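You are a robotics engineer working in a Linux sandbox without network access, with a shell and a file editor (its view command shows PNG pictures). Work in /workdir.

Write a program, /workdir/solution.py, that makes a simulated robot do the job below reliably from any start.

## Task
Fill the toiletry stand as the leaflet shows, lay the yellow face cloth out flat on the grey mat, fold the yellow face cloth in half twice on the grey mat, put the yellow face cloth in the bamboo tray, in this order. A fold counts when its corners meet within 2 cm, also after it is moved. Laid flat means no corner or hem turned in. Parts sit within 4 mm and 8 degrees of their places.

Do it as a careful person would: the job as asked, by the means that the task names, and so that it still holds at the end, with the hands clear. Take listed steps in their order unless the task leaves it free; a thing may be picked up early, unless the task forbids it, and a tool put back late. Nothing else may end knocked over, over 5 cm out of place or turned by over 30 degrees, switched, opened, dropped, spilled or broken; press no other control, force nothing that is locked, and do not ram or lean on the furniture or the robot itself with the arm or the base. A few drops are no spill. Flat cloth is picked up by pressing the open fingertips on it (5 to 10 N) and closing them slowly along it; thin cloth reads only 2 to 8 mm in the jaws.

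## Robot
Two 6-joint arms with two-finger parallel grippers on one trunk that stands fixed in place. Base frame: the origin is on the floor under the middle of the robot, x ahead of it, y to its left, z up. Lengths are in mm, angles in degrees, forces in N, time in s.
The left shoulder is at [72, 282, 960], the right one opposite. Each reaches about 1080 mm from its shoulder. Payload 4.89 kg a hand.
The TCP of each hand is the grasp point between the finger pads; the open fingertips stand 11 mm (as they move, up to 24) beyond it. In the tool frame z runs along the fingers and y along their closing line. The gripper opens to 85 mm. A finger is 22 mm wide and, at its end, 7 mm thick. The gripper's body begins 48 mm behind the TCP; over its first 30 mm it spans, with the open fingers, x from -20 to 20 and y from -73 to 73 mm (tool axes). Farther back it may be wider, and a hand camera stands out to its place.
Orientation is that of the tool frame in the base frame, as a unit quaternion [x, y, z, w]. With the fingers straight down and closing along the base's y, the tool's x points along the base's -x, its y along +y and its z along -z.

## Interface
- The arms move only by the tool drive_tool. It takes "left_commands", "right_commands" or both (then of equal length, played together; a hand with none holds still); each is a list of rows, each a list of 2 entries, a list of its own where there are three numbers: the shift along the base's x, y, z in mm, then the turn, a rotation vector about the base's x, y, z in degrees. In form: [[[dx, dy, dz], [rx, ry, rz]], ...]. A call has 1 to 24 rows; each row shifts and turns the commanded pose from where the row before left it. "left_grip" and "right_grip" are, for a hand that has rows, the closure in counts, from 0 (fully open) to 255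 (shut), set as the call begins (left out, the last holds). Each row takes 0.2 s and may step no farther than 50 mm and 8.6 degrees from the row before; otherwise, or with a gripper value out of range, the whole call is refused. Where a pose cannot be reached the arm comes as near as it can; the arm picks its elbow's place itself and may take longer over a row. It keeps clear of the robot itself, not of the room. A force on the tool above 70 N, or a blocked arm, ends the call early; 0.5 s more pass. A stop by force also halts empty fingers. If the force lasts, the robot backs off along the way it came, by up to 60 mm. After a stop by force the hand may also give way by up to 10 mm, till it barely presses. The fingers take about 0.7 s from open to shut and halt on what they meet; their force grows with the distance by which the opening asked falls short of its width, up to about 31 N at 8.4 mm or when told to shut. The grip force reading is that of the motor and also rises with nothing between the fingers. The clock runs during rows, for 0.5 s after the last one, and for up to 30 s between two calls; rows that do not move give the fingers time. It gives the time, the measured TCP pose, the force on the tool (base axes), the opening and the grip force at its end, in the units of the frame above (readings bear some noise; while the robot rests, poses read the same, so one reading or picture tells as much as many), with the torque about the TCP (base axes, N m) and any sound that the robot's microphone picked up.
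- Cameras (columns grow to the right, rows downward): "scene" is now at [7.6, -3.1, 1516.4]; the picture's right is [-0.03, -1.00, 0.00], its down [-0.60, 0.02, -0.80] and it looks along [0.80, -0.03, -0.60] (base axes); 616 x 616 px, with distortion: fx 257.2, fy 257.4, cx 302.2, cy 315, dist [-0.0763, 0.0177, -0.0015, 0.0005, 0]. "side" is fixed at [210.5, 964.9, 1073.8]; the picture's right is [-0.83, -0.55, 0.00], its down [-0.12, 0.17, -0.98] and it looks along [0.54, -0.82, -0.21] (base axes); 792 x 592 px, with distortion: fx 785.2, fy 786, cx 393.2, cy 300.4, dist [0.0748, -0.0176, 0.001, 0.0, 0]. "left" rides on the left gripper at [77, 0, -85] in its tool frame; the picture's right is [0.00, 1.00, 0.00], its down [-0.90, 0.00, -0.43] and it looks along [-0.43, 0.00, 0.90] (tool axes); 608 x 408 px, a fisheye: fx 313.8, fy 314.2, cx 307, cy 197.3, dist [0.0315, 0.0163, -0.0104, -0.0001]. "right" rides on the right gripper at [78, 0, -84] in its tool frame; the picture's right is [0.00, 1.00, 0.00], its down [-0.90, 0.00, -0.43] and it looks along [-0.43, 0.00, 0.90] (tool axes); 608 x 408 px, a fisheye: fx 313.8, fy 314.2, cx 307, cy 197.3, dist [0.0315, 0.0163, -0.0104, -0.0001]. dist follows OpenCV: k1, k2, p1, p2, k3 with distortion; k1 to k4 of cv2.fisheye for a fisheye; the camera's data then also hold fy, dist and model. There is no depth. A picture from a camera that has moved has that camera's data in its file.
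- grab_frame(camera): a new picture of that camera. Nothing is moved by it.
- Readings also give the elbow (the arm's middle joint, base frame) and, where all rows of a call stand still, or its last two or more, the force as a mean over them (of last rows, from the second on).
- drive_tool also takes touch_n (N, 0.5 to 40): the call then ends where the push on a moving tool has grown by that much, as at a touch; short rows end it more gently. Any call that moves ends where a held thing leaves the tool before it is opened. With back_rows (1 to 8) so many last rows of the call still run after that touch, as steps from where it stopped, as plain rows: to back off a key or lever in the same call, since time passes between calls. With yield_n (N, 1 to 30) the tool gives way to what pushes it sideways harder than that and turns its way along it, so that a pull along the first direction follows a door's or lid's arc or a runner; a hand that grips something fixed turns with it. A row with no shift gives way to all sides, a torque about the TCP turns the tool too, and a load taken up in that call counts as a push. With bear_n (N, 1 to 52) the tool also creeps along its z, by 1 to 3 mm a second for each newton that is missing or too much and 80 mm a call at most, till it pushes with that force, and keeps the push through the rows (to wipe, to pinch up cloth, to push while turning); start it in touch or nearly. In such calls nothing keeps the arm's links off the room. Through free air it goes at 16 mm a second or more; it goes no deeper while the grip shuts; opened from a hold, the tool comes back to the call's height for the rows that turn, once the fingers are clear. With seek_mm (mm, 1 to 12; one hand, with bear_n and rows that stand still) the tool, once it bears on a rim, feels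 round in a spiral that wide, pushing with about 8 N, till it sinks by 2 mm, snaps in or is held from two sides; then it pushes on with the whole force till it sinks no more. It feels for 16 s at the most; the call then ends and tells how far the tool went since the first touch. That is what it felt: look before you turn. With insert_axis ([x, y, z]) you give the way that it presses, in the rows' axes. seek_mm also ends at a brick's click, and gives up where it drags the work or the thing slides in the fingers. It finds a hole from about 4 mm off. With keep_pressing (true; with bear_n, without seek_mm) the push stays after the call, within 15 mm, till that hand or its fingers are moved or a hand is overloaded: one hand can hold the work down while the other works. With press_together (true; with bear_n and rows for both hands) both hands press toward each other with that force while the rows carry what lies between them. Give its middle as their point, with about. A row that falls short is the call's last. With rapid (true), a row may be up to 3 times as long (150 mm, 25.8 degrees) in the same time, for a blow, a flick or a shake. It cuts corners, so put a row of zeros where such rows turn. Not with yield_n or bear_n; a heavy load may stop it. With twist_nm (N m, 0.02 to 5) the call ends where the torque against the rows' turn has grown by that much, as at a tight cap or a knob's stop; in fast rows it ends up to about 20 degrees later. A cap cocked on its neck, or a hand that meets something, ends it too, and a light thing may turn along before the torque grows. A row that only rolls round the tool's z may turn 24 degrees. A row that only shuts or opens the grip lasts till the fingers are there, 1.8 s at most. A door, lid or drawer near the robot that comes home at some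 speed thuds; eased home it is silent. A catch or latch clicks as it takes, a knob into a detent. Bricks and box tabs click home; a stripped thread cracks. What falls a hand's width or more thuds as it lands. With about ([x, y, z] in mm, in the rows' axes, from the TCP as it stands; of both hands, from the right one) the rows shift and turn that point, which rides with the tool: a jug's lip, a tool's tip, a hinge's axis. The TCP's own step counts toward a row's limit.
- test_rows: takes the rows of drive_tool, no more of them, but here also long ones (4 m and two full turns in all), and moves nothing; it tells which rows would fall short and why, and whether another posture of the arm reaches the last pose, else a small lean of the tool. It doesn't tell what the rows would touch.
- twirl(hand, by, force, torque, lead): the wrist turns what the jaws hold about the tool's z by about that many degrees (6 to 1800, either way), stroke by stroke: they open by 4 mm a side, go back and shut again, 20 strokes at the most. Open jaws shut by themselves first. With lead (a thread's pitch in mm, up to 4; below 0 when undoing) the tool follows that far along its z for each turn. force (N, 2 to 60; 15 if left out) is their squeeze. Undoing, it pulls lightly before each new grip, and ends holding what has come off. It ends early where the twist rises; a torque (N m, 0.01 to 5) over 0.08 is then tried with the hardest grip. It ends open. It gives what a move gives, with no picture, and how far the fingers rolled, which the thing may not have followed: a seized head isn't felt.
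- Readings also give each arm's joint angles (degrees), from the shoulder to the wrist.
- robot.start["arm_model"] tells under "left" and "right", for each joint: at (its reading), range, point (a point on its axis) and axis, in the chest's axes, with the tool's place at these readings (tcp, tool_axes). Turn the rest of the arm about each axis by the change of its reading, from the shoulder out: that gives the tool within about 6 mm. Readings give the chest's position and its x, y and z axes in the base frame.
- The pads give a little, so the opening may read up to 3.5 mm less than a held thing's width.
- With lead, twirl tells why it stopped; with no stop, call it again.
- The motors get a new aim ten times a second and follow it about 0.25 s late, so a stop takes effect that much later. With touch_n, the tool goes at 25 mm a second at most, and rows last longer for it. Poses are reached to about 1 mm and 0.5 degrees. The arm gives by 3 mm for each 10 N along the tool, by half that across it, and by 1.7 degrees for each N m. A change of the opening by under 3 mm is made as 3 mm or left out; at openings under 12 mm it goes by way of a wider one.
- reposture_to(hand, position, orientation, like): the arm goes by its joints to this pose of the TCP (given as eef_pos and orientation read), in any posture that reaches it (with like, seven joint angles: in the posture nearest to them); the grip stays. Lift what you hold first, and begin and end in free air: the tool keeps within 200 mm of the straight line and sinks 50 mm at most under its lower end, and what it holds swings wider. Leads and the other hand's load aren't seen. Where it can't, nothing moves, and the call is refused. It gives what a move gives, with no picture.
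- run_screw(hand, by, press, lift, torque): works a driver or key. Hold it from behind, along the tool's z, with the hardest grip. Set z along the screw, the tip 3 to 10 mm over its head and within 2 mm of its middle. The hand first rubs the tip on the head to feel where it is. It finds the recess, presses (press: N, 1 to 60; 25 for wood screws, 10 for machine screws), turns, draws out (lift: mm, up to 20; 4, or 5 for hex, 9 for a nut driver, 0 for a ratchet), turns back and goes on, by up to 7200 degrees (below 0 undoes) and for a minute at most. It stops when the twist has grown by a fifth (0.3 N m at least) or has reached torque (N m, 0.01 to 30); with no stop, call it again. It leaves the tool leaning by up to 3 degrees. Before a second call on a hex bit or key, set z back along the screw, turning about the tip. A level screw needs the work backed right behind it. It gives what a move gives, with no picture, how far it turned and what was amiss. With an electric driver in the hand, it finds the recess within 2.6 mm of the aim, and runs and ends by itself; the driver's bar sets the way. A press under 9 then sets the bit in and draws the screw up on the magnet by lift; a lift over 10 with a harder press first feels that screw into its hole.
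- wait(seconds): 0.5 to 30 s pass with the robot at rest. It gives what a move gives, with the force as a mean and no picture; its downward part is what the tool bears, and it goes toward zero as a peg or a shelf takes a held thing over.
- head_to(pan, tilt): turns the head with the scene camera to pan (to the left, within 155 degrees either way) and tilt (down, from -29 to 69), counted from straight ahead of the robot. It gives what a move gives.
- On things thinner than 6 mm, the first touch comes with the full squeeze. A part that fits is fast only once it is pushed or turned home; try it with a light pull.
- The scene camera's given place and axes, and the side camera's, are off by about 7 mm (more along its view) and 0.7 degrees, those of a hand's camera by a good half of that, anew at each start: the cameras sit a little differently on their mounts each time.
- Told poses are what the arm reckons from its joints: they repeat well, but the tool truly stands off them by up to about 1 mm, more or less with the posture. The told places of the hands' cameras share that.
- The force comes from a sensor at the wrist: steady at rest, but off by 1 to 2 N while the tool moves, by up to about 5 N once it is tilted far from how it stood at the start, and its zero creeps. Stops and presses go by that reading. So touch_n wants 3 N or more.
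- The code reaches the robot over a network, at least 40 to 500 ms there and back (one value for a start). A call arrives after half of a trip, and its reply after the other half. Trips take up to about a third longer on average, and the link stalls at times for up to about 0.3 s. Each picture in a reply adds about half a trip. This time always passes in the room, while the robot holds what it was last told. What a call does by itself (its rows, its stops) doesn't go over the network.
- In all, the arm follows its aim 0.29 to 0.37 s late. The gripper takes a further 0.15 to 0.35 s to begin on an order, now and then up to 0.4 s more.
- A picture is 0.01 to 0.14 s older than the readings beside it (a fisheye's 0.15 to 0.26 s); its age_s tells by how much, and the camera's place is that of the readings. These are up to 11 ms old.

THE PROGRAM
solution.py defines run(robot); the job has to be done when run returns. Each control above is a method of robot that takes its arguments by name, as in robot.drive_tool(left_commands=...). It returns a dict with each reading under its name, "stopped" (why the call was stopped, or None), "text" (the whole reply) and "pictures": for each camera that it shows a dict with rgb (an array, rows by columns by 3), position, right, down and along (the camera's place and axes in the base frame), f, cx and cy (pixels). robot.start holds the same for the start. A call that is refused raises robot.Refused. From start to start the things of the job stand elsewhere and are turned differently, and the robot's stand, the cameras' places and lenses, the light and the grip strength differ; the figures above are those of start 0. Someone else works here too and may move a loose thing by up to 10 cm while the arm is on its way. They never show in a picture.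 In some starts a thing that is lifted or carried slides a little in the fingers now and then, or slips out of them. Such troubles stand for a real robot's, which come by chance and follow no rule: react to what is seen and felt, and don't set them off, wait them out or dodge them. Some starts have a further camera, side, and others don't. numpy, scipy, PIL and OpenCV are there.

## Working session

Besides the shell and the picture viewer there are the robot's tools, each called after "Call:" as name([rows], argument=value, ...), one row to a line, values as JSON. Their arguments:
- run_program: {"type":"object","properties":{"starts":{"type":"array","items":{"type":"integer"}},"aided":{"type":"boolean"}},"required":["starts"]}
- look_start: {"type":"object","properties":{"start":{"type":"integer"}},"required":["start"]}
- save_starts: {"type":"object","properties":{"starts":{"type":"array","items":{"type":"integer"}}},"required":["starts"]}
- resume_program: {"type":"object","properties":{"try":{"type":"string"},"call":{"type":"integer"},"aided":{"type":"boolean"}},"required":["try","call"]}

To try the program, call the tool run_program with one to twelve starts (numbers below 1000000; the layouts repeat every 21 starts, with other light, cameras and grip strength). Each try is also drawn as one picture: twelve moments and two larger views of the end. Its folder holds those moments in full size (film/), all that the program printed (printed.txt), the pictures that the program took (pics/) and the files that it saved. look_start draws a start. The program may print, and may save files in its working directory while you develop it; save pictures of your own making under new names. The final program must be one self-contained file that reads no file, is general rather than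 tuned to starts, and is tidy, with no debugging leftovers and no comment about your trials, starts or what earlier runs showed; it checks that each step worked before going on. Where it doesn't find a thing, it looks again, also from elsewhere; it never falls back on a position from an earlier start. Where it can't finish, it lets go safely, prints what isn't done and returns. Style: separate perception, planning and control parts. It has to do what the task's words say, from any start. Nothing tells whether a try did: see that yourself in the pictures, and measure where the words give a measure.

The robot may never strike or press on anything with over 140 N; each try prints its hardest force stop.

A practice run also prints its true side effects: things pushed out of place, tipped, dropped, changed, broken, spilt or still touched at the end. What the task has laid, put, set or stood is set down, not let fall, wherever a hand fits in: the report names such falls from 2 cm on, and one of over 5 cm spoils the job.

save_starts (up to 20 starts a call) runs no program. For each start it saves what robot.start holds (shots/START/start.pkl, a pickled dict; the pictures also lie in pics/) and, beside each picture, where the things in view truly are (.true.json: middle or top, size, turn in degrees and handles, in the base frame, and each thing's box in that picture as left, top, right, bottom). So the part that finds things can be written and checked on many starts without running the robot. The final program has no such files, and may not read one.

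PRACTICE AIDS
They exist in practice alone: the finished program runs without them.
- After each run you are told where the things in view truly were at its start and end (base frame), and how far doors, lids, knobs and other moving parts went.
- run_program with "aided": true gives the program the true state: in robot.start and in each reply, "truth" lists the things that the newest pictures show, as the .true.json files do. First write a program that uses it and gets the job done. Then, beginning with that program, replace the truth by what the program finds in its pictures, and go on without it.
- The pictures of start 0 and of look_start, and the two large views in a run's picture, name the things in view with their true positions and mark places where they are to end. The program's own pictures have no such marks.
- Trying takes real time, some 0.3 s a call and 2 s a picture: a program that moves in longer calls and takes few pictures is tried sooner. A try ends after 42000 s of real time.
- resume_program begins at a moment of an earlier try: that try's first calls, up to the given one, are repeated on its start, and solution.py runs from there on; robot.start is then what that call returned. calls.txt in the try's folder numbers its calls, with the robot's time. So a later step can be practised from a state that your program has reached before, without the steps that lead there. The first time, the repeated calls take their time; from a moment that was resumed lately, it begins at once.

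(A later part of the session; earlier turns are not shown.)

Call:
run_program(starts=[136,137,138,139,140,141,142,143,144,145,146,147], aided=true)

```text
start 136: the program ran to its end; ended at 399 s after 163 calls; force stops 0; side effects: none; picture: runs/119_start136/film.png
truly, at the start (base frame, mm): toiletry stand middle [834.0, 301.0, 751.0], turned -88.0 degrees; footed soap dish middle [617.0, 399.0, 756.0], turned 17.0 degrees; shampoo bottle middle [825.0, 409.0, 782.0], turned 129.0 degrees; shower gel bottle middle [736.0, 623.0, 782.0], turned 5.0 degrees; lotion bottle middle [884.0, 529.0, 782.0], turned -26.0 degrees; tooth mug middle [942.0, 435.0, 777.0], turned -64.0 degrees; round guest soap middle [640.0, 488.0, 750.0], turned -126.0 degrees; yellow face cloth middle [1009.0, -288.0, 760.0], its own corners [[1074.0, -199.0, 743.0], [1060.0, -339.0, 743.0], [1027.0, -392.0, 743.0], [892.0, -208.0, 748.0]], 35% lying open; grey mat top [785.0, 50.0, 743.0], turned -90.0 degrees; bamboo tray top [715.0, -251.0, 746.0], turned -94.0 degrees; bamboo tray middle [715.0, -251.0, 753.0], turned -94.0 degrees
truly, at the end (base frame, mm): toiletry stand middle [834.0, 301.0, 751.0], turned -88.0 degrees; footed soap dish middle [617.0, 399.0, 756.0], turned 17.0 degrees; shampoo bottle middle [825.0, 409.0, 782.0], turned 129.0 degrees; shower gel bottle middle [736.0, 623.0, 782.0], turned 5.0 degrees; lotion bottle middle [884.0, 529.0, 782.0], turned -26.0 degrees; tooth mug middle [942.0, 435.0, 777.0], turned -64.0 degrees; round guest soap middle [640.0, 488.0, 750.0], turned -126.0 degrees; yellow face cloth middle [712.0, -249.0, 758.0], its own corners [[637.0, -315.0, 760.0], [639.0, -302.0, 768.0], [637.0, -307.0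, 749.0], [638.0, -311.0, 755.0]], 27% lying open; grey mat top [785.0, 50.0, 743.0], turned -90.0 degrees; bamboo tray top [715.0, -251.0, 746.0], turned -94.0 degrees; bamboo tray middle [715.0, -251.0, 753.0], turned -94.0 degrees

start 137: the program ran to its end; ended at 426 s after 173 calls; force stops 0; side effects: none; picture: runs/119_start137/film.png
truly, at the start (base frame, mm): toiletry stand middle [841.0, 236.0, 751.0], turned -91.0 degrees; footed soap dish middle [823.0, 554.0, 756.0], turned -127.0 degrees; shampoo bottle middle [978.0, 445.0, 782.0], turned 73.0 degrees; shower gel bottle middle [631.0, 358.0, 782.0], turned -128.0 degrees; lotion bottle middle [802.0, 311.0, 782.0], turned 77.0 degrees; tooth mug middle [793.0, 409.0, 777.0], turned -134.0 degrees; round guest soap middle [946.0, 362.0, 750.0], turned -151.0 degrees; yellow face cloth middle [983.0, -288.0, 760.0], its own corners [[1027.0, -190.0, 743.0], [1036.0, -332.0, 743.0], [1013.0, -389.0, 743.0], [862.0, -219.0, 747.0]], 34% lying open; grey mat top [785.0, 0.0, 743.0], turned -90.0 degrees; bamboo tray top [711.0, -346.0, 746.0], turned -99.0 degrees; bamboo tray middle [711.0, -346.0, 753.0], turned -99.0 degrees
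truly, at the end (base frame, mm): toiletry stand middle [841.0, 236.0, 751.0], turned -91.0 degrees; footed soap dish middle [823.0, 554.0, 756.0], turned -127.0 degrees; shampoo bottle middle [978.0, 445.0, 782.0], turned 73.0 degrees; shower gel bottle middle [631.0, 358.0, 782.0], turned -128.0 degrees; lotion bottle middle [802.0, 311.0, 782.0], turned 77.0 degrees; tooth mug middle [793.0, 409.0, 777.0], turned -134.0 degrees; round guest soap middle [946.0, 362.0, 750.0], turned -151.0 degrees; yellow face cloth middle [709.0, -341.0, 760.0], its own corners [[641.0, -396.0, 749.0], [641.0, -402.0, 754.0], [629.0, -403.0, 755.0], [634.0, -388.0, 765.0]], 27% lying open; grey mat top [785.0, 0.0, 743.0], turned -90.0 degrees; bamboo tray top [711.0, -346.0, 746.0], turned -99.0 degrees; bamboo tray middle [711.0, -346.0, 753.0], turned -99.0 degrees

start 138: the program ran to its end; ended at 314 s after 132 calls; force stops 0; side effects: none; picture: runs/119_start138/film.png
truly, at the start (base frame, mm): toiletry stand middle [844.0, 271.0, 751.0], turned -87.0 degrees; footed soap dish middle [622.0, 362.0, 756.0], turned -157.0 degrees; shampoo bottle middle [849.0, 511.0, 782.0], turned -83.0 degrees; shower gel bottle middle [719.0, 388.0, 782.0], turned 169.0 degrees; lotion bottle middle [787.0, 391.0, 782.0], turned -61.0 degrees; tooth mug middle [667.0, 462.0, 777.0], turned 98.0 degrees; round guest soap middle [874.0, 375.0, 750.0], turned -109.0 degrees; yellow face cloth middle [1027.0, -274.0, 758.0], its own corners [[1089.0, -184.0, 743.0], [1075.0, -328.0, 743.0], [1038.0, -378.0, 743.0], [910.0, -193.0, 748.0]], 36% lying open; grey mat top [785.0, 0.0, 743.0], turned -90.0 degrees; bamboo tray top [733.0, -352.0, 746.0], turned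 -93.0 degrees; bamboo tray middle [733.0, -352.0, 753.0], turned -93.0 degrees
truly, at the end (base frame, mm): toiletry stand middle [844.0, 271.0, 751.0], turned -87.0 degrees; footed soap dish middle [622.0, 362.0, 756.0], turned -157.0 degrees; shampoo bottle middle [849.0, 511.0, 782.0], turned -83.0 degrees; shower gel bottle middle [719.0, 388.0, 782.0], turned 169.0 degrees; lotion bottle middle [787.0, 391.0, 782.0], turned -61.0 degrees; tooth mug middle [667.0, 462.0, 777.0], turned 98.0 degrees; round guest soap middle [874.0, 375.0, 750.0], turned -109.0 degrees; yellow face cloth middle [735.0, -348.0, 759.0], its own corners [[667.0, -418.0, 760.0], [658.0, -401.0, 763.0], [659.0, -407.0, 749.0], [672.0, -412.0, 755.0]], 27% lying open; grey mat top [785.0, 0.0, 743.0], turned -90.0 degrees; bamboo tray top [733.0, -352.0, 746.0], turned -93.0 degrees; bamboo tray middle [733.0, -352.0, 753.0], turned -93.0 degrees

start 139: the program ran to its end; ended at 315 s after 134 calls; force stops 0; side effects: none; picture: runs/119_start139/film.png
truly, at the start (base frame, mm): toiletry stand middle [792.0, 290.0, 751.0], turned -90.0 degrees; footed soap dish middle [688.0, 591.0, 756.0], turned 78.0 degrees; shampoo bottle middle [865.0, 470.0, 782.0], turned 87.0 degrees; shower gel bottle middle [760.0, 409.0, 782.0], turned 111.0 degrees; lotion bottle middle [802.0, 493.0, 782.0], turned -149.0 degrees; tooth mug middle [835.0, 572.0, 777.0], turned -87.0 degrees; round guest soap middle [947.0, 445.0, 750.0], turned 18.0 degrees; yellow face cloth middle [988.0, -304.0, 759.0], its own corners [[1043.0, -212.0, 743.0], [1039.0, -354.0, 743.0], [1006.0, -409.0, 743.0], [867.0, -231.0, 748.0]], 36% lying open; grey mat top [785.0, 50.0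, 743.0], turned -90.0 degrees; bamboo tray top [715.0, -256.0, 746.0], turned -88.0 degrees; bamboo tray middle [715.0, -256.0, 753.0], turned -88.0 degrees
truly, at the end (base frame, mm): toiletry stand middle [792.0, 290.0, 751.0], turned -90.0 degrees; footed soap dish middle [688.0, 591.0, 756.0], turned 78.0 degrees; shampoo bottle middle [865.0, 470.0, 782.0], turned 87.0 degrees; shower gel bottle middle [760.0, 409.0, 782.0], turned 111.0 degrees; lotion bottle middle [802.0, 493.0, 782.0], turned -149.0 degrees; tooth mug middle [835.0, 572.0, 777.0], turned -87.0 degrees; round guest soap middle [947.0, 445.0, 750.0], turned 18.0 degrees; yellow face cloth middle [714.0, -251.0, 758.0], its own corners [[653.0, -331.0, 761.0], [648.0, -314.0, 766.0], [651.0, -318.0, 749.0], [658.0, -326.0, 753.0]], 28% lying open; grey mat top [785.0, 50.0, 743.0], turned -90.0 degrees; bamboo tray top [715.0, -256.0, 746.0], turned -88.0 degrees; bamboo tray middle [715.0, -256.0, 753.0], turned -88.0 degrees

start 140: the program ran to its end; ended at 307 s after 133 calls; force stops 0; side effects: none; picture: runs/119_start140/film.png
truly, at the start (base frame, mm): toiletry stand middle [777.0, 168.0, 751.0], turned -86.0 degrees; footed soap dish middle [842.0, 299.0, 756.0], turned 88.0 degrees; shampoo bottle middle [748.0, 343.0, 782.0], turned -15.0 degrees; shower gel bottle middle [808.0, 414.0, 782.0], turned -46.0 degrees; lotion bottle middle [739.0, 440.0, 782.0], turned 87.0 degrees; tooth mug middle [679.0, 335.0, 777.0], turned 31.0 degrees; round guest soap middle [912.0, 290.0, 750.0], turned 84.0 degrees; yellow face cloth middle [1024.0, -377.0, 760.0], its own corners [[1073.0, -284.0, 743.0], [1077.0, -424.0, 743.0], [1047.0, -480.0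, 743.0], [904.0, -307.0, 748.0]], 35% lying open; grey mat top [785.0, -100.0, 743.0], turned -90.0 degrees; bamboo tray top [713.0, -459.0, 746.0], turned -83.0 degrees; bamboo tray middle [713.0, -459.0, 753.0], turned -83.0 degrees
truly, at the end (base frame, mm): toiletry stand middle [777.0, 168.0, 751.0], turned -86.0 degrees; footed soap dish middle [842.0, 299.0, 756.0], turned 88.0 degrees; shampoo bottle middle [748.0, 343.0, 782.0], turned -15.0 degrees; shower gel bottle middle [808.0, 414.0, 782.0], turned -46.0 degrees; lotion bottle middle [739.0, 440.0, 782.0], turned 87.0 degrees; tooth mug middle [679.0, 335.0, 777.0], turned 31.0 degrees; round guest soap middle [912.0, 290.0, 750.0], turned 84.0 degrees; yellow face cloth middle [712.0, -454.0, 760.0], its own corners [[654.0, -537.0, 758.0], [650.0, -522.0, 767.0], [655.0, -520.0, 749.0], [652.0, -525.0, 754.0]], 27% lying open; grey mat top [785.0, -100.0, 743.0], turned -90.0 degrees; bamboo tray top [713.0, -459.0, 746.0], turned -83.0 degrees; bamboo tray middle [713.0, -459.0, 753.0], turned -83.0 degrees

start 141: the program ran to its end; ended at 376 s after 133 calls; force stops 0; side effects: none; picture: runs/119_start141/film.png
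truly, at the start (base frame, mm): toiletry stand middle [873.0, 244.0, 751.0], turned -90.0 degrees; footed soap dish middle [758.0, 502.0, 756.0], turned 142.0 degrees; shampoo bottle middle [910.0, 487.0, 782.0], turned 56.0 degrees; shower gel bottle middle [682.0, 381.0, 782.0], turned -19.0 degrees; lotion bottle middle [677.0, 554.0, 782.0], turned -95.0 degrees; tooth mug middle [906.0, 370.0, 777.0], turned 147.0 degrees; round guest soap middle [779.0, 353.0, 750.0], turned -93.0 degrees; yellow face cloth middle [1048.0, -373.0, 759.0], its own corners [[1128.0, -300.0, 743.0], [1085.0, -432.0, 743.0], [1044.0, -479.0, 743.0], [950.0, -271.0, 748.0]], 36% lying open; grey mat top [835.0, 0.0, 743.0], turned -90.0 degrees; bamboo tray top [767.0, -359.0, 746.0], turned -81.0 degrees
truly, at the end (base frame, mm): toiletry stand middle [873.0, 244.0, 751.0], turned -90.0 degrees; footed soap dish middle [758.0, 502.0, 756.0], turned 142.0 degrees; shampoo bottle middle [910.0, 487.0, 782.0], turned 56.0 degrees; shower gel bottle middle [682.0, 381.0, 782.0], turned -19.0 degrees; lotion bottle middle [677.0, 554.0, 782.0], turned -95.0 degrees; tooth mug middle [906.0, 370.0, 777.0], turned 147.0 degrees; round guest soap middle [779.0, 353.0, 750.0], turned -93.0 degrees; yellow face cloth middle [766.0, -355.0, 760.0], its own corners [[712.0, -438.0, 759.0], [707.0, -423.0, 766.0], [714.0, -432.0, 749.0], [711.0, -427.0, 754.0]], 27% lying open; grey mat top [835.0, 0.0, 743.0], turned -90.0 degrees; bamboo tray top [767.0, -359.0, 746.0], turned -81.0 degrees; bamboo tray middle [767.0, -359.0, 753.0], turned -81.0 degrees

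start 142: the program ran to its end; ended at 341 s after 147 calls; force stops 0; side effects: none; picture: runs/119_start142/film.png
truly, at the start (base frame, mm): toiletry stand middle [829.0, 240.0, 751.0], turned -92.0 degrees; footed soap dish middle [664.0, 357.0, 756.0], turned -79.0 degrees; shampoo bottle middle [744.0, 400.0, 782.0], turned -69.0 degrees; shower gel bottle middle [671.0, 482.0, 782.0], turned -145.0 degrees; lotion bottle middle [748.0, 334.0, 782.0], turned -99.0 degrees; tooth mug middle [940.0, 330.0, 777.0], turned -12.0 degrees; round guest soap middle [846.0, 348.0, 750.0], turned 95.0 degrees; yellow face cloth middle [995.0, -306.0, 761.0], its own corners [[1086.0, -242.0, 743.0], [1024.0, -367.0, 743.0], [983.0, -409.0, 745.0], [909.0, -193.0, 748.0]], 36% lying open; grey mat top [785.0, 0.0, 743.0], turned -90.0 degrees; bamboo tray top [723.0, -348.0, 746.0], turned -99.0 degrees; bamboo tray middle [723.0, -348.0, 753.0], turned -99.0 degrees
truly, at the end (base frame, mm): toiletry stand middle [829.0, 240.0, 751.0], turned -92.0 degrees; footed soap dish middle [664.0, 357.0, 756.0], turned -79.0 degrees; shampoo bottle middle [744.0, 400.0, 782.0], turned -69.0 degrees; shower gel bottle middle [671.0, 482.0, 782.0], turned -145.0 degrees; lotion bottle middle [748.0, 334.0, 782.0], turned -99.0 degrees; tooth mug middle [940.0, 330.0, 777.0], turned -12.0 degrees; round guest soap middle [846.0, 348.0, 750.0], turned 95.0 degrees; yellow face cloth middle [722.0, -340.0, 758.0], its own corners [[643.0, -387.0, 768.0], [646.0, -403.0, 757.0], [641.0, -390.0, 754.0], [643.0, -385.0, 749.0]], 28% lying open; grey mat top [785.0, 0.0, 743.0], turned -90.0 degrees; bamboo tray top [723.0, -348.0, 746.0], turned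 -99.0 degrees; bamboo tray middle [723.0, -348.0, 753.0], turned -99.0 degrees

start 143: the program ran to its end; ended at 311 s after 133 calls; force stops 0; side effects: none; picture: runs/119_start143/film.png
truly, at the start (base frame, mm): toiletry stand middle [813.0, 345.0, 751.0], turned -86.0 degrees; footed soap dish middle [761.0, 461.0, 756.0], turned -29.0 degrees; shampoo bottle middle [964.0, 541.0, 782.0], turned 26.0 degrees; shower gel bottle middle [642.0, 513.0, 782.0], turned 42.0 degrees; lotion bottle middle [874.0, 561.0, 782.0], turned -125.0 degrees; tooth mug middle [944.0, 459.0, 777.0], turned 31.0 degrees; round guest soap middle [700.0, 587.0, 750.0], turned 26.0 degrees; yellow face cloth middle [995.0, -182.0, 759.0], its own corners [[1064.0, -95.0, 743.0], [1036.0, -237.0, 743.0], [998.0, -285.0, 743.0], [892.0, -87.0, 748.0]], 35% lying open; grey mat top [785.0, 100.0, 743.0], turned -90.0 degrees; bamboo tray top [729.0, -253.0, 746.0], turned -89.0 degrees; bamboo tray middle [729.0, -253.0, 753.0], turned -89.0 degrees
truly, at the end (base frame, mm): toiletry stand middle [813.0, 345.0, 751.0], turned -86.0 degrees; footed soap dish middle [761.0, 461.0, 756.0], turned -29.0 degrees; shampoo bottle middle [964.0, 541.0, 782.0], turned 26.0 degrees; shower gel bottle middle [642.0, 513.0, 782.0], turned 42.0 degrees; lotion bottle middle [874.0, 561.0, 782.0], turned -125.0 degrees; tooth mug middle [944.0, 459.0, 777.0], turned 31.0 degrees; round guest soap middle [700.0, 587.0, 750.0], turned 26.0 degrees; yellow face cloth middle [727.0, -247.0, 758.0], its own corners [[664.0, -325.0, 759.0], [659.0, -307.0, 770.0], [663.0, -314.0, 749.0], [665.0, -317.0, 754.0]], 28% lying open; grey mat top [785.0, 100.0,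 743.0], turned -90.0 degrees; bamboo tray top [729.0, -253.0, 746.0], turned -89.0 degrees; bamboo tray middle [729.0, -253.0, 753.0], turned -89.0 degrees

start 144: the program ran to its end; ended at 349 s after 135 calls; force stops 0; side effects: none; picture: runs/119_start144/film.png
truly, at the start (base frame, mm): toiletry stand middle [781.0, 240.0, 751.0], turned -92.0 degrees; footed soap dish middle [872.0, 550.0, 756.0], turned 164.0 degrees; shampoo bottle middle [742.0, 471.0, 782.0], turned -96.0 degrees; shower gel bottle middle [821.0, 321.0, 782.0], turned 25.0 degrees; lotion bottle middle [794.0, 411.0, 782.0], turned -176.0 degrees; tooth mug middle [906.0, 384.0, 777.0], turned 86.0 degrees; round guest soap middle [708.0, 346.0, 750.0], turned 131.0 degrees; yellow face cloth middle [977.0, -346.0, 758.0], its own corners [[1054.0, -269.0, 743.0], [1008.0, -408.0, 743.0], [958.0, -449.0, 743.0], [880.0, -239.0, 748.0]], 36% lying open; grey mat top [785.0, 0.0, 743.0], turned -90.0 degrees; bamboo tray top [724.0, -328.0, 746.0], turned -94.0 degrees; bamboo tray middle [724.0, -328.0, 753.0], turned -94.0 degrees
truly, at the end (base frame, mm): toiletry stand middle [745.0, 226.0, 751.0], turned -93.0 degrees; footed soap dish middle [872.0, 550.0, 756.0], turned 164.0 degrees; shampoo bottle middle [742.0, 471.0, 782.0], turned -96.0 degrees; shower gel bottle middle [821.0, 321.0, 782.0], turned 25.0 degrees; lotion bottle middle [794.0, 411.0, 782.0], turned -176.0 degrees; tooth mug middle [906.0, 384.0, 777.0], turned 86.0 degrees; round guest soap middle [708.0, 346.0, 750.0], turned 131.0 degrees; yellow face cloth middle [674.0, 10.0, 752.0], its own corners [[698.0, 175.0, 750.0], [714.0, 83.0, 752.0], [652.0, -162.0, 746.0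], [784.0, -99.0, 748.0]], 50% lying open; grey mat top [785.0, 0.0, 743.0], turned -90.0 degrees; bamboo tray top [724.0, -328.0, 746.0], turned -94.0 degrees; bamboo tray middle [724.0, -328.0, 753.0], turned -94.0 degrees

start 145: the program ran to its end; ended at 340 s after 135 calls; force stops 0; side effects: none; picture: runs/119_start145/film.png
truly, at the start (base frame, mm): toiletry stand middle [775.0, 260.0, 751.0], turned -89.0 degrees; footed soap dish middle [667.0, 360.0, 756.0], turned 22.0 degrees; shampoo bottle middle [966.0, 477.0, 782.0], turned -62.0 degrees; shower gel bottle middle [807.0, 360.0, 782.0], turned -14.0 degrees; lotion bottle middle [625.0, 465.0, 782.0], turned 27.0 degrees; tooth mug middle [1027.0, 393.0, 777.0], turned 39.0 degrees; round guest soap middle [815.0, 480.0, 750.0], turned 106.0 degrees; yellow face cloth middle [1031.0, -323.0, 758.0], its own corners [[1094.0, -231.0, 743.0], [1067.0, -380.0, 743.0], [1029.0, -425.0, 743.0], [923.0, -237.0, 748.0]], 34% lying open; grey mat top [785.0, 0.0, 743.0], turned -90.0 degrees; bamboo tray top [708.0, -342.0, 746.0], turned -82.0 degrees; bamboo tray middle [708.0, -342.0, 753.0], turned -82.0 degrees
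truly, at the end (base frame, mm): toiletry stand middle [775.0, 260.0, 751.0], turned -89.0 degrees; footed soap dish middle [667.0, 360.0, 756.0], turned 22.0 degrees; shampoo bottle middle [966.0, 477.0, 782.0], turned -62.0 degrees; shower gel bottle middle [807.0, 360.0, 782.0], turned -14.0 degrees; lotion bottle middle [625.0, 465.0, 782.0], turned 27.0 degrees; tooth mug middle [1027.0, 393.0, 777.0], turned 39.0 degrees; round guest soap middle [815.0, 480.0, 750.0], turned 106.0 degrees; yellow face cloth middle [709.0, -342.0, 758.0], its own corners [[649.0, -420.0, 763.0], [642.0, -405.0, 769.0], [647.0, -412.0, 749.0], [650.0, -414.0, 756.0]], 28% lying open; grey mat top [785.0, 0.0, 743.0], turned -90.0 degrees; bamboo tray top [708.0, -342.0, 746.0], turned -82.0 degrees; bamboo tray middle [708.0, -342.0, 753.0], turned -82.0 degrees

start 146: the program ran to its end; ended at 323 s after 133 calls; force stops 0; side effects: none; picture: runs/119_start146/film.png
truly, at the start (base frame, mm): toiletry stand middle [804.0, 148.0, 751.0], turned -90.0 degrees; footed soap dish middle [974.0, 314.0, 756.0], turned -1.0 degrees; shampoo bottle middle [791.0, 328.0, 782.0], turned 156.0 degrees; shower gel bottle middle [907.0, 258.0, 782.0], turned -115.0 degrees; lotion bottle middle [847.0, 447.0, 782.0], turned -177.0 degrees; tooth mug middle [657.0, 257.0, 777.0], turned -37.0 degrees; round guest soap middle [671.0, 398.0, 750.0], turned 36.0 degrees; yellow face cloth middle [1030.0, -380.0, 758.0], its own corners [[1092.0, -291.0, 743.0], [1073.0, -434.0, 743.0], [1035.0, -485.0, 743.0], [912.0, -299.0, 748.0]], 34% lying open; grey mat top [785.0, -100.0, 743.0], turned -90.0 degrees; bamboo tray top [716.0, -412.0, 746.0], turned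 -97.0 degrees; bamboo tray middle [716.0, -412.0, 753.0], turned -97.0 degrees
truly, at the end (base frame, mm): toiletry stand middle [804.0, 148.0, 751.0], turned -90.0 degrees; footed soap dish middle [974.0, 314.0, 756.0], turned -1.0 degrees; shampoo bottle middle [791.0, 328.0, 782.0], turned 156.0 degrees; shower gel bottle middle [907.0, 258.0, 782.0], turned -115.0 degrees; lotion bottle middle [847.0, 447.0, 782.0], turned -177.0 degrees; tooth mug middle [657.0, 257.0, 777.0], turned -37.0 degrees; round guest soap middle [671.0, 398.0, 750.0], turned 36.0 degrees; yellow face cloth middle [717.0, -407.0, 758.0], its own corners [[643.0, -475.0, 760.0], [641.0, -459.0, 765.0], [640.0, -455.0, 749.0], [639.0, -465.0, 755.0]], 28% lying open; grey mat top [785.0, -100.0, 743.0], turned -90.0 degrees; bamboo tray top [716.0, -412.0, 746.0], turned -97.0 degrees; bamboo tray middle [716.0, -412.0, 753.0], turned -97.0 degrees

start 147: the program ran to its end; ended at 331 s after 135 calls; force stops 0; side effects: none; picture: runs/119_start147/film.png
truly, at the start (base frame, mm): toiletry stand middle [830.0, 246.0, 751.0], turned -95.0 degrees; footed soap dish middle [700.0, 412.0, 756.0], turned -83.0 degrees; shampoo bottle middle [920.0, 478.0, 782.0], turned 65.0 degrees; shower gel bottle middle [847.0, 354.0, 782.0], turned -103.0 degrees; lotion bottle middle [626.0, 459.0, 782.0], turned -79.0 degrees; tooth mug middle [962.0, 366.0, 777.0], turned 63.0 degrees; round guest soap middle [826.0, 516.0, 750.0], turned 36.0 degrees; yellow face cloth middle [991.0, -355.0, 758.0], its own corners [[1059.0, -271.0, 743.0], [1026.0, -414.0, 743.0], [986.0, -458.0, 743.0], [886.0, -264.0, 748.0]], 35% lying open; grey mat top [785.0,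 0.0, 743.0], turned -90.0 degrees; bamboo tray top [736.0, -317.0, 746.0], turned -89.0 degrees; bamboo tray middle [736.0, -317.0, 753.0], turned -89.0 degrees
truly, at the end (base frame, mm): toiletry stand middle [830.0, 246.0, 751.0], turned -95.0 degrees; footed soap dish middle [700.0, 412.0, 756.0], turned -83.0 degrees; shampoo bottle middle [920.0, 478.0, 782.0], turned 65.0 degrees; shower gel bottle middle [847.0, 354.0, 782.0], turned -103.0 degrees; lotion bottle middle [626.0, 459.0, 782.0], turned -79.0 degrees; tooth mug middle [962.0, 366.0, 777.0], turned 63.0 degrees; round guest soap middle [826.0, 516.0, 750.0], turned 36.0 degrees; yellow face cloth middle [733.0, -311.0, 758.0], its own corners [[668.0, -388.0, 758.0], [665.0, -372.0, 767.0], [668.0, -375.0, 749.0], [671.0, -380.0, 754.0]], 28% lying open; grey mat top [785.0, 0.0, 743.0], turned -90.0 degrees; bamboo tray top [736.0, -317.0, 746.0], turned -89.0 degrees; bamboo tray middle [736.0, -317.0, 753.0], turned -89.0 degrees
```

```bash
cd /workdir/dev; cp final_110.py ../solution.py; grep "^R " /workdir/runs/119_*/log.txt | cut -c24-26,37-; ls /workdir/runs/119_start144/; grep -n -i "stand" /workdir/runs/119_start144/log.txt | head
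```

```text
136 flat [2, 3, 0, 1] [10, 0, 0, 6] 1.0 t 267 at [ 2. -1.] top 756
136 half 291 [2, -3, 9] [-2, -5, 14] [5, 14, 16, 2]
136  g 1    xy 10 3d 21 [[0, -3, 6], [2, -10, 11], [4, -1, 21]] z0 746 top 783
136 tray1   xy 13 3d 20 [[1, -4, 6], [1, -8, 11], [2, 5, 19]] z0 749 top 781
137 flat [0, 1, 2, 3] [4, 0, 0, 8] 1.0 t 297 at [9. 2.] top 754
137 half 293 [2, -6, 5] [-10, -8, 10] [3, 8, 13, 3]
137  g 1    xy 14 3d 18 [[3, -6, 5], [-5, -13, 9], [4, -3, 17]] z0 746 top 783
137 tray1   xy 16 3d 19 [[1, -6, 5], [-11, -9, 6], [-8, 7, 16]] z0 749 top 781
138 flat [2, 3, 0, 1] [4, 7, 6, 5] 1.0 t 185 at [ 11. -10.] top 753
138 half 291 [13, -7, 4] [1, -9, 3] [1, 5, 8, 5]
138  g 1    xy 20 3d 23 [[12, -7, 5], [8, -18, 11], [3, -6, 14]] z0 746 top 788
138 tray0   xy 19 3d 20 [[13, -4, 6], [9, -11, 11], [-1, 6, 14]] z0 749 top 784
139 flat [2, 3, 0, 1] [9, 5, 7, 13] 1.0 t 186 at [ 3. -2.] top 759
139 half 294 [2, -9, 4] [-6, -9, 3] [0, 4, 8, 5]
139  g 1    xy 17 3d 22 [[2, -9, 5], [2, -17, 14], [0, -7, 18]] z0 746 top 782
139 tray0   xy 18 3d 20 [[7, -8, 4], [2, -13, 12], [-3, 4, 17]] z0 749 top 783
140 flat [2, 3, 0, 1] [4, 4, 0, 9] 1.0 t 178 at [2. 0.] top 755
140 half 292 [-3, -4, 5] [-9, -8, 9] [0, 5, 11, 2]
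140  g 1    xy 20 3d 22 [[-3, -4, 5], [-2, -20, 8], [-1, -7, 19]] z0 746 top 779
140 tray1   xy 17 3d 19 [[-4, -5, 5], [-3, -17, 9], [-5, -1, 18]] z0 749 top 786
141 flat [2, 3, 0, 1] [5, 6, 0, 12] 1.0 t 222 at [5. 3.] top 758
141 half 285 [-2, 3, 5] [-5, -10, 6] [0, 5, 13, 7]
141  g 1    xy 12 3d 17 [[-3, 2, 5], [0, -10, 8], [1, -2, 17]] z0 746 top 781
141 tray0   xy 16 3d 20 [[-2, 5, 5], [-3, -6, 10], [-5, 10, 17]] z0 749 top 787
142 flat [3, 2, 1, 0] [9, 0, 0, 11] 1.0 t 216 at [2. 5.] top 757
142 half 290 [0, -3, 6] [2, -6, 13] [6, 12, 16, 3]
142  g 0    xy 23 3d 25 [[0, -3, 5], [10, -21, 8], [8, -7, 18]] z0 746 top 778
142 tray0   xy 18 3d 20 [[-1, -5, 5], [6, -17, 8], [0, -2, 19]] z0 749 top 783
143 flat [2, 3, 0, 1] [4, 6, 0, 3] 1.0 t 183 at [11. -4.] top 752
143 half 287 [0, 0, 6] [-2, -4, 12] [0, 6, 14, 2]
143  g 1    xy 15 3d 24 [[0, 0, 6], [0, -15, 8], [0, -3, 24]] z0 746 top 783
143 tray0   xy 19 3d 22 [[2, -3, 5], [1, -11, 10], [-4, 7, 21]] z0 749 top 783
145 flat [2, 3, 0, 1] [8, 6, 8, 7] 1.0 t 197 at [-1.  4.] top 760
145 half 288 [4, -2, 6] [2, -6, 9] [4, 10, 10, 1]
145  g 1    xy 15 3d 20 [[3, -3, 5], [4, -14, 12], [-1, -3, 20]] z0 747 top 781
145 tray0   xy 17 3d 22 [[3, -2, 7], [1, -8, 14], [-4, 8, 20]] z0 749 top 784
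146 flat [2, 3, 0, 1] [3, 0, 2, 11] 1.0 t 194 at [ 3. -1.] top 757
146 half 294 [0, -9, 13] [-8, -10, 1] [0, 13, 7, 6]
146  g 1    xy 22 3d 25 [[-2, -10, 5], [4, -22, 11], [3, -10, 17]] z0 746 top 780
146 tray0   xy 20 3d 23 [[0, -10, 6], [5, -20, 11], [1, -4, 16]] z0 749 top 785
147 flat [2, 3, 0, 1] [0, 4, 0, 10] 1.0 t 195 at [1. 1.] top 756
147 half 291 [1, -2, 5] [-8, -7, 6] [0, 5, 9, 3]
147  g 1    xy 17 3d 19 [[1, -3, 5], [0, -17, 8], [1, -4, 18]] z0 746 top 780
147 tray1   xy 16 3d 19 [[3, -5, 5], [0, -13, 9], [-3, 3, 18]] z0 749 top 782
calls.txt
film
film.png
log.txt
pics
printed.txt
solution.py
v003__locate_mat.pkl
v005__look_round_mat.pkl
v007__look_round_mat.pkl
v009__look_round_mat.pkl
v011__look_round_mat.pkl
v013__look_round_mat.pkl
v015__look_round_mat.pkl
v019__look_round_mat.pkl
v021__look_round_mat.pkl
v023__look_round_mat.pkl
v025__look_round_mat.pkl
v027__look_round_mat.pkl
v029__look_round_mat.pkl
v033_locate_tray.pkl
v035_locate_cloth.pkl
v037_locate_cloth.pkl
v039_pinch.pkl
v050_unfurl.pkl
v052_pinch.pkl
v065_locate_cloth.pkl
v067_pinch.pkl
v079_locate_cloth.pkl
v082_pinch.pkl
v092_locate_cloth.pkl
v095_pinch.pkl
v108_locate_cloth.pkl
v111_pinch.pkl
v121_unfurl.pkl
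v123_pinch.pkl
v135_locate_cloth.pkl
137:      T toiletry stand [768.0, 235.0, 751.0] tilt 0
140:      T toiletry stand [761.0, 233.0, 751.0] tilt 0
162:      T toiletry stand [750.0, 227.0, 751.0] tilt 0
165:      T toiletry stand [745.0, 226.0, 751.0] tilt 0
185:[109] stand_aside t=274 L[ 585.5  429.6 1041.7] y0 l[0 0] F[ 1 -1  0] w85.1 g0
```

```bash
cd /workdir/runs/119_start144; sed -n 108,172p log.txt | cut -c1-220; ls film pics
```

```text
      C [[565, 140, 742], [747, 180, 749], [819, -95, 746], [612, -144, 746]] 0.73 774
[72] pinch t=180 L[728.6 155.9 787. ] y110 l[0 0] F[ 0 -1  0] w4.0 g43 R[812.6 -81.1 780.3] y110 l[0 0] F[0 0 0] w4.0 g43
      C [[567, 141, 742], [751, 182, 746], [819, -94, 756], [611, -144, 746]] 0.74 776
   > plan_stretching ({left:(Pose([728.6 155.8 855.1] y110 l[0. 0.]), Pose([766.7 142.4 985.1] y100 l[0. 0.]), Pose([ 845.3  125.5 1075.1] y90 l[ 0. -0.]), Pose([ 938.6  127.8 1058. ] y90 l[17. -6.])), right:(Pose([812.6
[73] lead t=184 L[ 937.9  128.2 1056.6] y90 l[17 -6] F[0 0 0] w4.0 g43 R[ 938.2 -128.2 1057.6] y90 l[17  6] F[ 0 -1  0] w4.0 g43
      C [[986, 176, 878], [963, 119, 957], [946, -141, 1034], [921, -74, 788]] 0.17 1053
[74] stretch t=186 L[ 938.   130.4 1056.8] y90 l[17 -6] F[ 0 -1  0] w4.0 g43 R[ 938.4 -130.5 1057.8] y90 l[17  6] F[ 0  0 -1] w4.0 g43 touch_n=3
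      C [[987, 179, 879], [970, 119, 959], [947, -143, 1034], [923, -74, 789]] 0.17 1053
   > plan_stretching ({left:(Pose([942.7 128.8 855.1] y90 l[ 5. -2.]), Pose([875.  128.1 985.1] y90 l[0. 0.]), Pose([ 845.3  128.  1075.1] y90 l[ 0. -0.]), Pose([ 938.7  130.3 1058.1] y90 l[17. -6.])), right:(Pose([ 943.
[75] lead t=191 L[666.  128.  775.2] y90 l[30  0] F[ 0 -1  1] w4.0 g43 R[ 665.6 -128.6  775. ] y90 l[30  0] F[ 0 -2  0] w4.0 g44
      C [[831, 199, 751], [762, 117, 752], [678, -143, 755], [922, -73, 752]] 0.77 770
[76] release t=193 L[665.8 128.2 775.2] y90 l[30  0] F[-1 -1  1] w23.9 g0 R[ 665.7 -128.5  775.1] y90 l[30  0] F[ 0 -2  0] w23.9 g0
      C [[831, 199, 751], [763, 117, 752], [680, -148, 764], [923, -73, 752]] 0.78 764
[77] release t=195 L[635.1 128.1 895.2] y90 l[30  0] F[-1  0  0] w23.9 g0 R[ 635.7 -128.3  895.1] y90 l[30  0] F[-1 -2 -1] w23.9 g0
      C [[831, 199, 751], [763, 117, 752], [674, -150, 764], [923, -73, 752]] 0.78 769
[78] locate_cloth t=200 L[ 675.8    8.9 1117.1] y-0 l[6 0] F[0 0 0] w85.1 g0 R[ 585.1 -430.6 1041.6] y-0 l[0 0] F[0 0 0] w85.1 g0
[79] look left locate_cloth
   > find_cloth Cloth([233.7 188.6] b3.4 w114.8 whole=True [[831, 198], [676, 50], [676, -39], [927, -73]])
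   > judge_flat False
   > plan_hem_pinch Pinch({left:Pose([819.4 183.  774.1] y109 l[ 0. -0.]), right:Pose([902.8 -64.4 774.1] y109 l[-0.  0.])}, 42.00, (16.00), (0.00, 0.00, 0.00))
   > plan_corner_pair Pinch({left:Pose([819.4 183.  774.1] y109 l[ 0. -0.]), right:Pose([902.8 -64.4 774.1] y109 l[-0.  0.])}, 42.00, (16.00), (0.00, 0.00, 0.00))
[80] pinch t=206 L[820.5 183.6 820.4] y109 l[0 0] F[ 0 -1  0] w42.5 g0 R[902.6 -63.9 818.8] y109 l[0 0] F[0 0 0] w42.5 g0
[81] pinch t=208 L[820.6 183.6 820.8] y109 l[0 0] F[ 0 -1  0] w42.5 g0 R[902.6 -64.  819.2] y109 l[0 0] F[0 0 0] w42.5 g0
[82] look left pinch
   > judge_unmoved True
[83] pinch t=211 L[819.9 183.6 783.9] y109 l[0 0] F[-1 -1  4] w42.5 g0 R[902.  -63.9 781.3] y109 l[0 0] F[0 0 0] w42.5 g0 touch_n=7.0 STOP row 10 (left hand): touch
[84] pinch t=213 L[820.  183.6 783.7] y109 l[0 0] F[-1  1  7] w42.8 g1 R[902.  -63.8 771.7] y109 l[0 0] F[1 1 0] w42.5 g0 bear_n=7.0
[85] pinch t=214 L[819.8 183.5 783.7] y109 l[0 0] F[-1  1  6] w42.8 g1 R[902.1 -64.  767.5] y109 l[0 0] F[0 0 8] w42.8 g1 bear_n=7.0
[86] pinch t=216 L[819.9 183.1 786.2] y109 l[0 0] F[-1  0  7] w15.7 g0 R[900.9 -64.6 769.6] y109 l[0 0] F[-5 -1  8] w16.4 g3 bear_n=7.0
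      T toiletry stand [768.0, 235.0, 751.0] tilt 0
      C [[829, 193, 754], [763, 117, 752], [684, -153, 765], [907, -66, 773]] 0.77 773
[87] pinch t=218 L[820.7 183.2 785.7] y109 l[0 0] F[0 0 7] w0.0 g34 R[901.7 -64.  769.7] y109 l[0 0] F[-3  0  8] w2.9 g34
      T toiletry stand [761.0, 233.0, 751.0] tilt 0
      C [[828, 191, 758], [765, 116, 753], [692, -155, 763], [903, -66, 776]] 0.75 776
[88] pinch t=220 L[819.4 183.2 795.4] y109 l[0 0] F[ 1 -1  0] w0.0 g35 R[902.2 -63.6 779.2] y109 l[0 0] F[ 0  0 -1] w2.9 g34
      C [[828, 191, 758], [765, 116, 753], [693, -155, 763], [903, -65, 786]] 0.75 786
[89] release t=222 L[819.5 183.1 795.5] y109 l[0 0] F[ 1 -1  0] w22.9 g0 R[902.2 -63.6 779.2] y109 l[0 0] F[ 0  0 -1] w22.9 g0
      C [[828, 191, 758], [765, 116, 753], [693, -155, 763], [908, -60, 782]] 0.75 782
[90] release t=224 L[819.7 183.1 915.9] y109 l[0 0] F[0 0 0] w22.9 g0 R[902.1 -64.7 898.8] y109 l[3 1] F[ 0 -1  0] w22.9 g0
      C [[828, 191, 758], [765, 116, 753], [693, -155, 763], [933, -64, 752]] 0.77 769
[91] locate_cloth t=229 L[ 675.7    9.9 1117.4] y-0 l[6 0] F[0 0 0] w85.1 g0 R[ 585.5 -428.6 1042. ] y-0 l[0 0] F[ 0  1 -1] w85.1 g0
[92] look left locate_cloth
   > find_cloth Cloth([237.6 185.4] b5.5 w118.5 whole=True [[831, 199], [678, 45], [682, -38], [938, -69]])
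   > judge_flat False
   > plan_hem_pinch Pinch({left:Pose([821.2 177.6 774.1] y112 l[ 0. -0.]), right:Pose([914.7 -55.7 774.1] y112 l[3. 1.])}, 42.00, (16.00), (0.00, 0.00, 0.00))
   > plan_corner_pair Pinch({left:Pose([821.2 177.6 774.1] y112 l[ 0. -0.]), right:Pose([914.7 -55.7 774.1] y112 l[3. 1.])}, 42.00, (16.00), (0.00, 0.00, 0.00))
[93] pinch t=236 L[820.9 178.7 849.6] y112 l[0 0] F[ 0 -1  0] w41.9 g0 R[915.3 -54.9 849.5] y112 l[4 2] F[ 0  0 -1] w42.5 g0
[94] pinch t=238 L[820.9 178.5 819.8] y112 l[0 0] F[0 0 0] w41.9 g0 R[915.4 -54.9 819.9] y112 l[3 2] F[1 1 0] w42.5 g0
[95] look left pinch
   > judge_unmoved True
[96] pinch t=241 L[821.3 177.3 784. ] y113 l[0 0] F[-1 -1  3] w41.9 g0 R[914.6 -55.6 781.6] y112 l[3 1] F[0 0 0] w42.5 g0 touch_n=7.0 STOP row 10 (left hand): touch
[97] pinch t=243 L[821.1 177.2 783.8] y113 l[0 0] F[ 0 -1  6] w41.9 g0 R[915.1 -55.6 772.3] y112 l[3 1] F[0 0 0] w42.5 g0 bear_n=7.0
[98] pinch t=244 L[821.1 177.2 783.8] y113 l[0 0] F[ 0 -1  6] w41.9 g1 R[914.6 -55.5 768.9] y112 l[3 1] F[0 0 7] w42.8 g1 bear_n=7.0
[99] pinch t=246 L[820.8 176.9 786. ] y112 l[0 0] F[ 0 -1  8] w16.0 g0 R[914.4 -56.  770.5] y112 l[3 1] F[-3 -1  7] w16.4 g3 bear_n=7.0
      T toiletry stand [750.0, 227.0, 751.0] tilt 0
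      C [[823, 185, 763], [766, 115, 753], [700, -157, 762], [920, -55, 771]] 0.75 771
[100] pinch t=248 L[821.1 177.7 785.9] y112 l[0 0] F[0 0 8] w2.3 g38 R[915.1 -55.7 770.8] y112 l[3 1] F[-1 -1  7] w4.0 g43
      T toiletry stand [745.0, 226.0, 751.0] tilt 0
      C [[819, 184, 763], [768, 114, 753], [707, -159, 761], [915, -55, 771]] 0.74 771
[101] pinch t=250 L[821.1 177.5 795.7] y112 l[0 0] F[0 0 0] w2.0 g42 R[915.  -55.5 780.8] y112 l[3 1] F[ 0  0 -1] w4.0 g42
      C [[819, 184, 773], [768, 114, 753], [708, -159, 761], [915, -55, 781]] 0.74 781
   > plan_stretching ({left:(Pose([821.1 177.4 855.1] y112 l[0. 0.]), Pose([812.8 153.7 985.1] y101 l[0. 0.]), Pose([ 845.2  125.4 1075.1] y90 l[ 0. -0.]), Pose([ 938.6  127.7 1058. ] y90 l[17. -6.])), right:(Pose([914.4
[102] lead t=254 L[ 937.8  128.  1058. ] y90 l[17 -6] F[ 0 -1  0] w2.0 g43 R[ 938.8 -128.4 1057.8] y90 l[17  6] F[-1 -1  0] w3.6 g43
      C [[945, 133, 1035], [927, 103, 750], [925, -180, 792], [939, -127, 1058]] 0.14 1058
[103] stretch t=256 L[ 937.6  130.2 1058. ] y90 l[17 -6] F[ 0 -1  0] w2.0 g43 R[ 938.5 -130.6 1057.4] y90 l[17  6] F[0 0 0] w3.6 g43 touch_n=3
film:
00_0s.png
01_24s.png
02_50s.png
03_69s.png
04_91s.png
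05_110s.png
06_144s.png
07_171s.png
08_206s.png
09_250s.png
10_309s.png
11_349s.png

pics:
000_left.json
000_left.png
000_right.json
000_right.png
000_scene.json
000_scene.png
000_side.json
000_side.png
004_left.json
004_left.png
006_left.json
006_left.png
009_left.json
009_left.png
011_left.json
011_left.png
014_left.json
014_left.png
016_left.json
016_left.png
019_left.json
019_left.png
025_right.json
025_right.png
027_right.json
027_right.png
030_right.json
030_right.png
033_right.json
033_right.png
035_right.json
035_right.png
038_right.json
038_right.png
044_right.json
044_right.png
046_left.json
046_left.png
049_right.json
049_right.png
051_right.json
051_right.png
067_left.json
067_left.png
070_left.json
070_left.png
087_left.json
087_left.png
089_left.json
089_left.png
104_left.json
104_left.png
108_left.json
108_left.png
119_left.json
119_left.png
123_left.json
123_left.png
138_left.json
138_left.png
141_right.json
141_right.png
154_left.json
154_left.png
156_left.json
156_left.png
170_left.json
170_left.png
```

View /workdir/runs/119_start144/film.png

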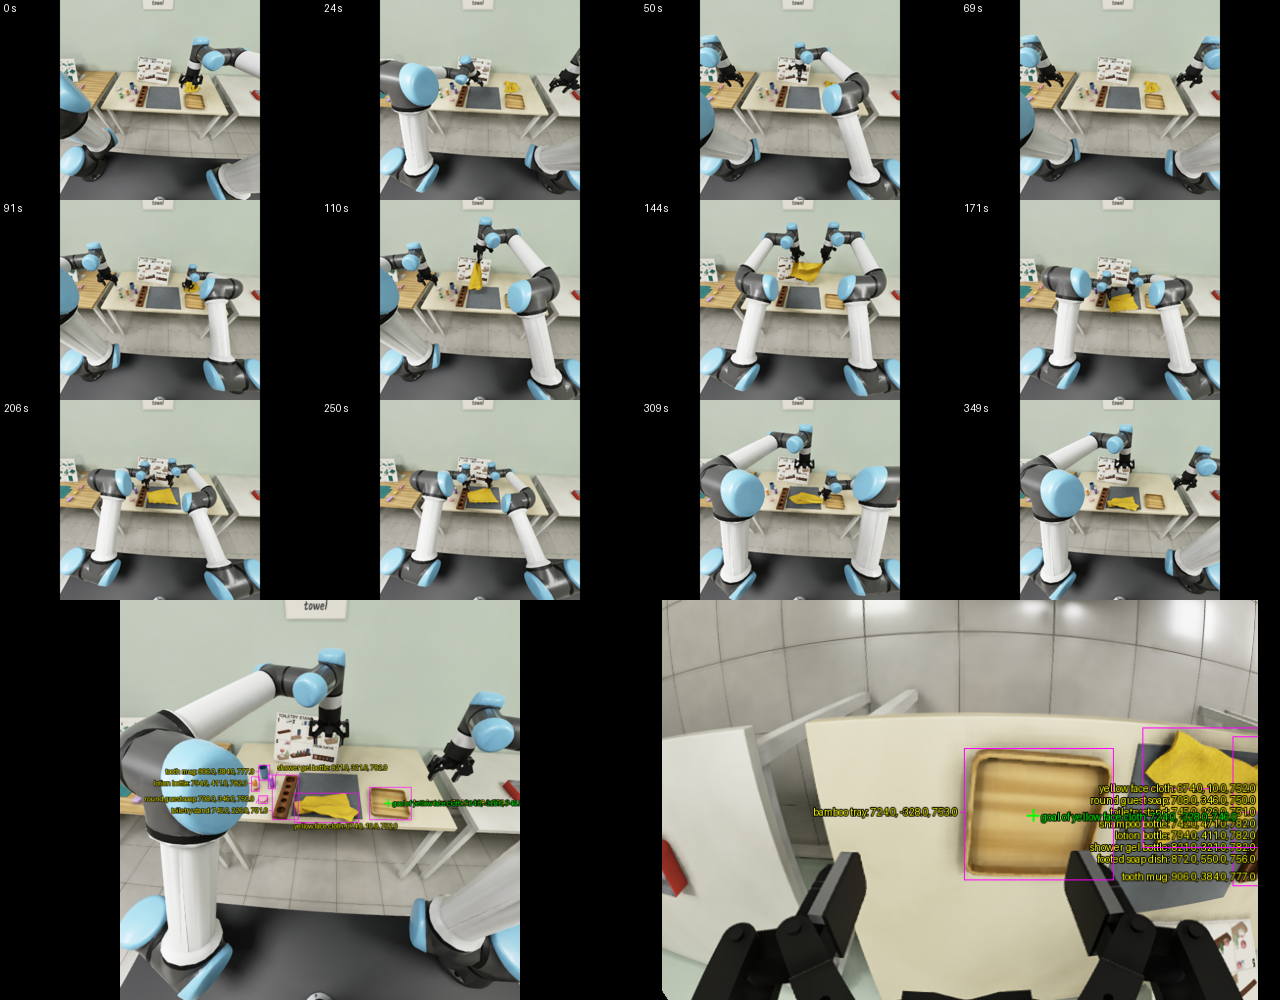

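```bash
cd /workdir/dev; grep -n "STAND_SIZE\|STAND_HEIGHT" src/*.py | head; sed -n '/^def hand_points/,/^def within/p;/^def clearance/,/^$/p' src/30_plan_parts.py | head -80; grep -n "^def \|^class " src/30_plan_parts.py; cat src/40_control.py
```

```text
src/15_things.py:9:STAND_SIZE, STAND_HEIGHT, HOLE_DEPTH = np.array([318.0, 72.0]), 22.0, 16.0
src/15_things.py:43:SEAT = STAND_HEIGHT - HOLE_DEPTH
src/15_things.py:104:    foot = at_height(stand.to_base([part.hole, 0]), stand.z - STAND_HEIGHT + part.seat)
src/15_things.py:105:    return Body(part, foot, UP, max(0.0, STAND_HEIGHT - part.seat))
src/22_parts.py:198:    return fit_box(view, view.likeness("walnut"), clear, stand, STAND_HEIGHT, holes, focus)
src/22_parts.py:217:    for rect in boxes_of(view, wood, area, STAND_SIZE, STAND_HEIGHT):
src/30_plan_parts.py:110:    table = Rect(spot[:2], 0.0, np.array([2000.0, 2000.0]), stand.z - STAND_HEIGHT - 4)
src/30_plan_parts.py:113:    for grasp, awkwardness in middle_grasps(hand, body, toward_top, opening, stand.z - STAND_HEIGHT):
src/30_plan_parts.py:147:    side = np.copysign(STAND_SIZE[1] / 2 + body.part.radius - 8, stand.to_local(body.foot)[1])
def clearance(pose, opening, bodies, boxes=()):
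    """The narrowest gap between the hand and bodies, or boxes that are given by their tops."""
    middles, radii = hand_spheres(pose, opening)
    distances = [body.distance_to(middles) for body in bodies]
    distances += [np.hypot(np.maximum(box.outside_by(middles), 0), np.maximum(middles[:, 2] - box.z, 0))
                  for box in boxes]
    return min([np.inf] + [float((distance - radii).min()) for distance in distances])

7:def hand_spheres(pose, opening):
17:def clearance(pose, opening, bodies, boxes=()):
26:def yaws_closing_along(direction, liked):
31:def walls_of(tray):
45:class Transfer:
52:def grasp_pose(body, yaw, lean):
60:def release_opening(part):
64:def placing_pose(pose, body, foot, yaw):
71:def plan_transfer(hand, body, goal, others, stand, liked_turn):
94:def middle_grasps(hand, body, toward_top, opening, table_z):
106:def plan_fetching(hand, body, spot, others, stand):
131:def carry_height(pose, body, halts, others, stand):
143:def plan_part_way(pose, body, goal, yaw, others, stand):
152:def tap_offsets():


# ======================================================================================================
# Control
# ======================================================================================================

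STILL = [[0, 0, 0], [0, 0, 0]]
LONGEST_CALL, LONGEST_TURN = 24, 7.0


def grip_counts(opening):
    return int(np.clip(round(255 * (1 - opening / FULL_OPENING)), 0, 255))


def rows_along(hand, start, goal, count):
    """The drive rows that take a hand to the goal in so many steps, and the pose where they end."""
    poses = [start] + [within_reach(hand, start.toward(goal, i / count)) for i in range(1, count + 1)]
    return [[(b.pos - a.pos).tolist(), (b.rotation * a.rotation.inv()).as_rotvec(degrees=True).tolist()]
            for a, b in zip(poses, poses[1:])], poses[-1]


class Arms:
    """Moves both arms and takes pictures with their cameras."""

    def __init__(self, robot):
        self.robot, self.state = robot, robot.start
        self.mount = {hand: np.zeros_like(MOUNT_SPREAD) for hand in HANDS}
        self.white, self.mat = {hand: np.ones(3) for hand in HANDS}, None

    def pose(self, hand):
        pos = self.state[hand + "_eef_pos"]
        return Pose.from_reading(pos, self.state[hand + "_orientation"], bearing(outward_from(hand, pos)))

    def opening(self, hand):
        return self.state[hand + "_grip_width"]

    def is_gripping(self, hand):
        return self.state[hand + "_gripper_force"] > 5 and self.opening(hand) > 1.5

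    def force(self, hand):
        return np.array(self.state[hand + "_ft_force"])

    def look(self, hand):
        picture = self.robot.grab_frame(camera=hand)["pictures"][hand]
        return View(picture, self.pose(hand), self.opening(hand), self.mount[hand], self.white[hand], self.mat)

    def _drive(self, rows, openings, options):
        """Send the rows, in several calls if they are many. Gives why they were stopped, or None."""
        grips = {hand + "_grip": grip_counts(opening) for hand, opening in (openings or {}).items()}
        for first in range(0, len(next(iter(rows.values()))), LONGEST_CALL):
            commands = {hand + "_commands": rows[hand][first:first + LONGEST_CALL] for hand in rows}
            self.state = self.robot.drive_tool(**commands, **grips, **options)
            grips = {}
            if self.state["stopped"]:
                break
        return self.state["stopped"]

    def move(self, ways, openings=None, step=45.0, settle=0, **options):
        """Take hands through their lists of poses, in time with each other.
        Gives why they did not get to the end, or None."""
        rows, last = {hand: [] for hand in ways}, {hand: self.pose(hand) for hand in ways}
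        for goals in zip(*ways.values()):
            count = max(int(norm(goal.pos - last[hand].pos) / step) + 1 for hand, goal in zip(ways, goals))
            while True:
                legs = {hand: rows_along(hand, last[hand], goal, count) for hand, goal in zip(ways, goals)}
                turn = max(norm(row[1]) for leg, _ in legs.values() for row in leg)
                if turn <= LONGEST_TURN:
                    break
                count = int(count * turn / LONGEST_TURN) + 1
            for hand, (leg, end) in legs.items():
                rows[hand] += leg
                last[hand] = end
        stopped = self._drive({hand: rows[hand] + [STILL] * settle for hand in ways}, openings, options)
        if not stopped and any(norm(self.pose(hand).pos - last[hand].pos) > 12 for hand in ways):
            return "fell short"
        return stopped

    def go(self, hand, *poses, opening=None, **options):
        return self.move({hand: poses}, None if opening is None else {hand: opening}, **options)

    def set_opening(self, hands, opening, rows=1, **options):
        return self._drive({hand: [STILL] * rows for hand in hands}, {hand: opening for hand in hands}, options)

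    def bear(self, hands, force, rows=3, **options):
        return self._drive({hand: [STILL] * rows for hand in hands}, None, dict(options, bear_n=force))

    def travel(self, goals, height, opening=None):
        """Take hands to poses: straight up to a height, across, and straight down; then let them come to rest."""
        ways = {}
        for hand, goal in goals.items():
            start = self.pose(hand)
            level = height if norm(goal.pos[:2] - start.pos[:2]) > 15 or abs(goal.yaw - start.yaw) > 10 else 0
            ways[hand] = [pose.up(max(0, level - pose.pos[2])) for pose in (start, goal)] + [goal]
        return self.move(ways, None if opening is None else dict.fromkeys(goals, opening), settle=2)
```

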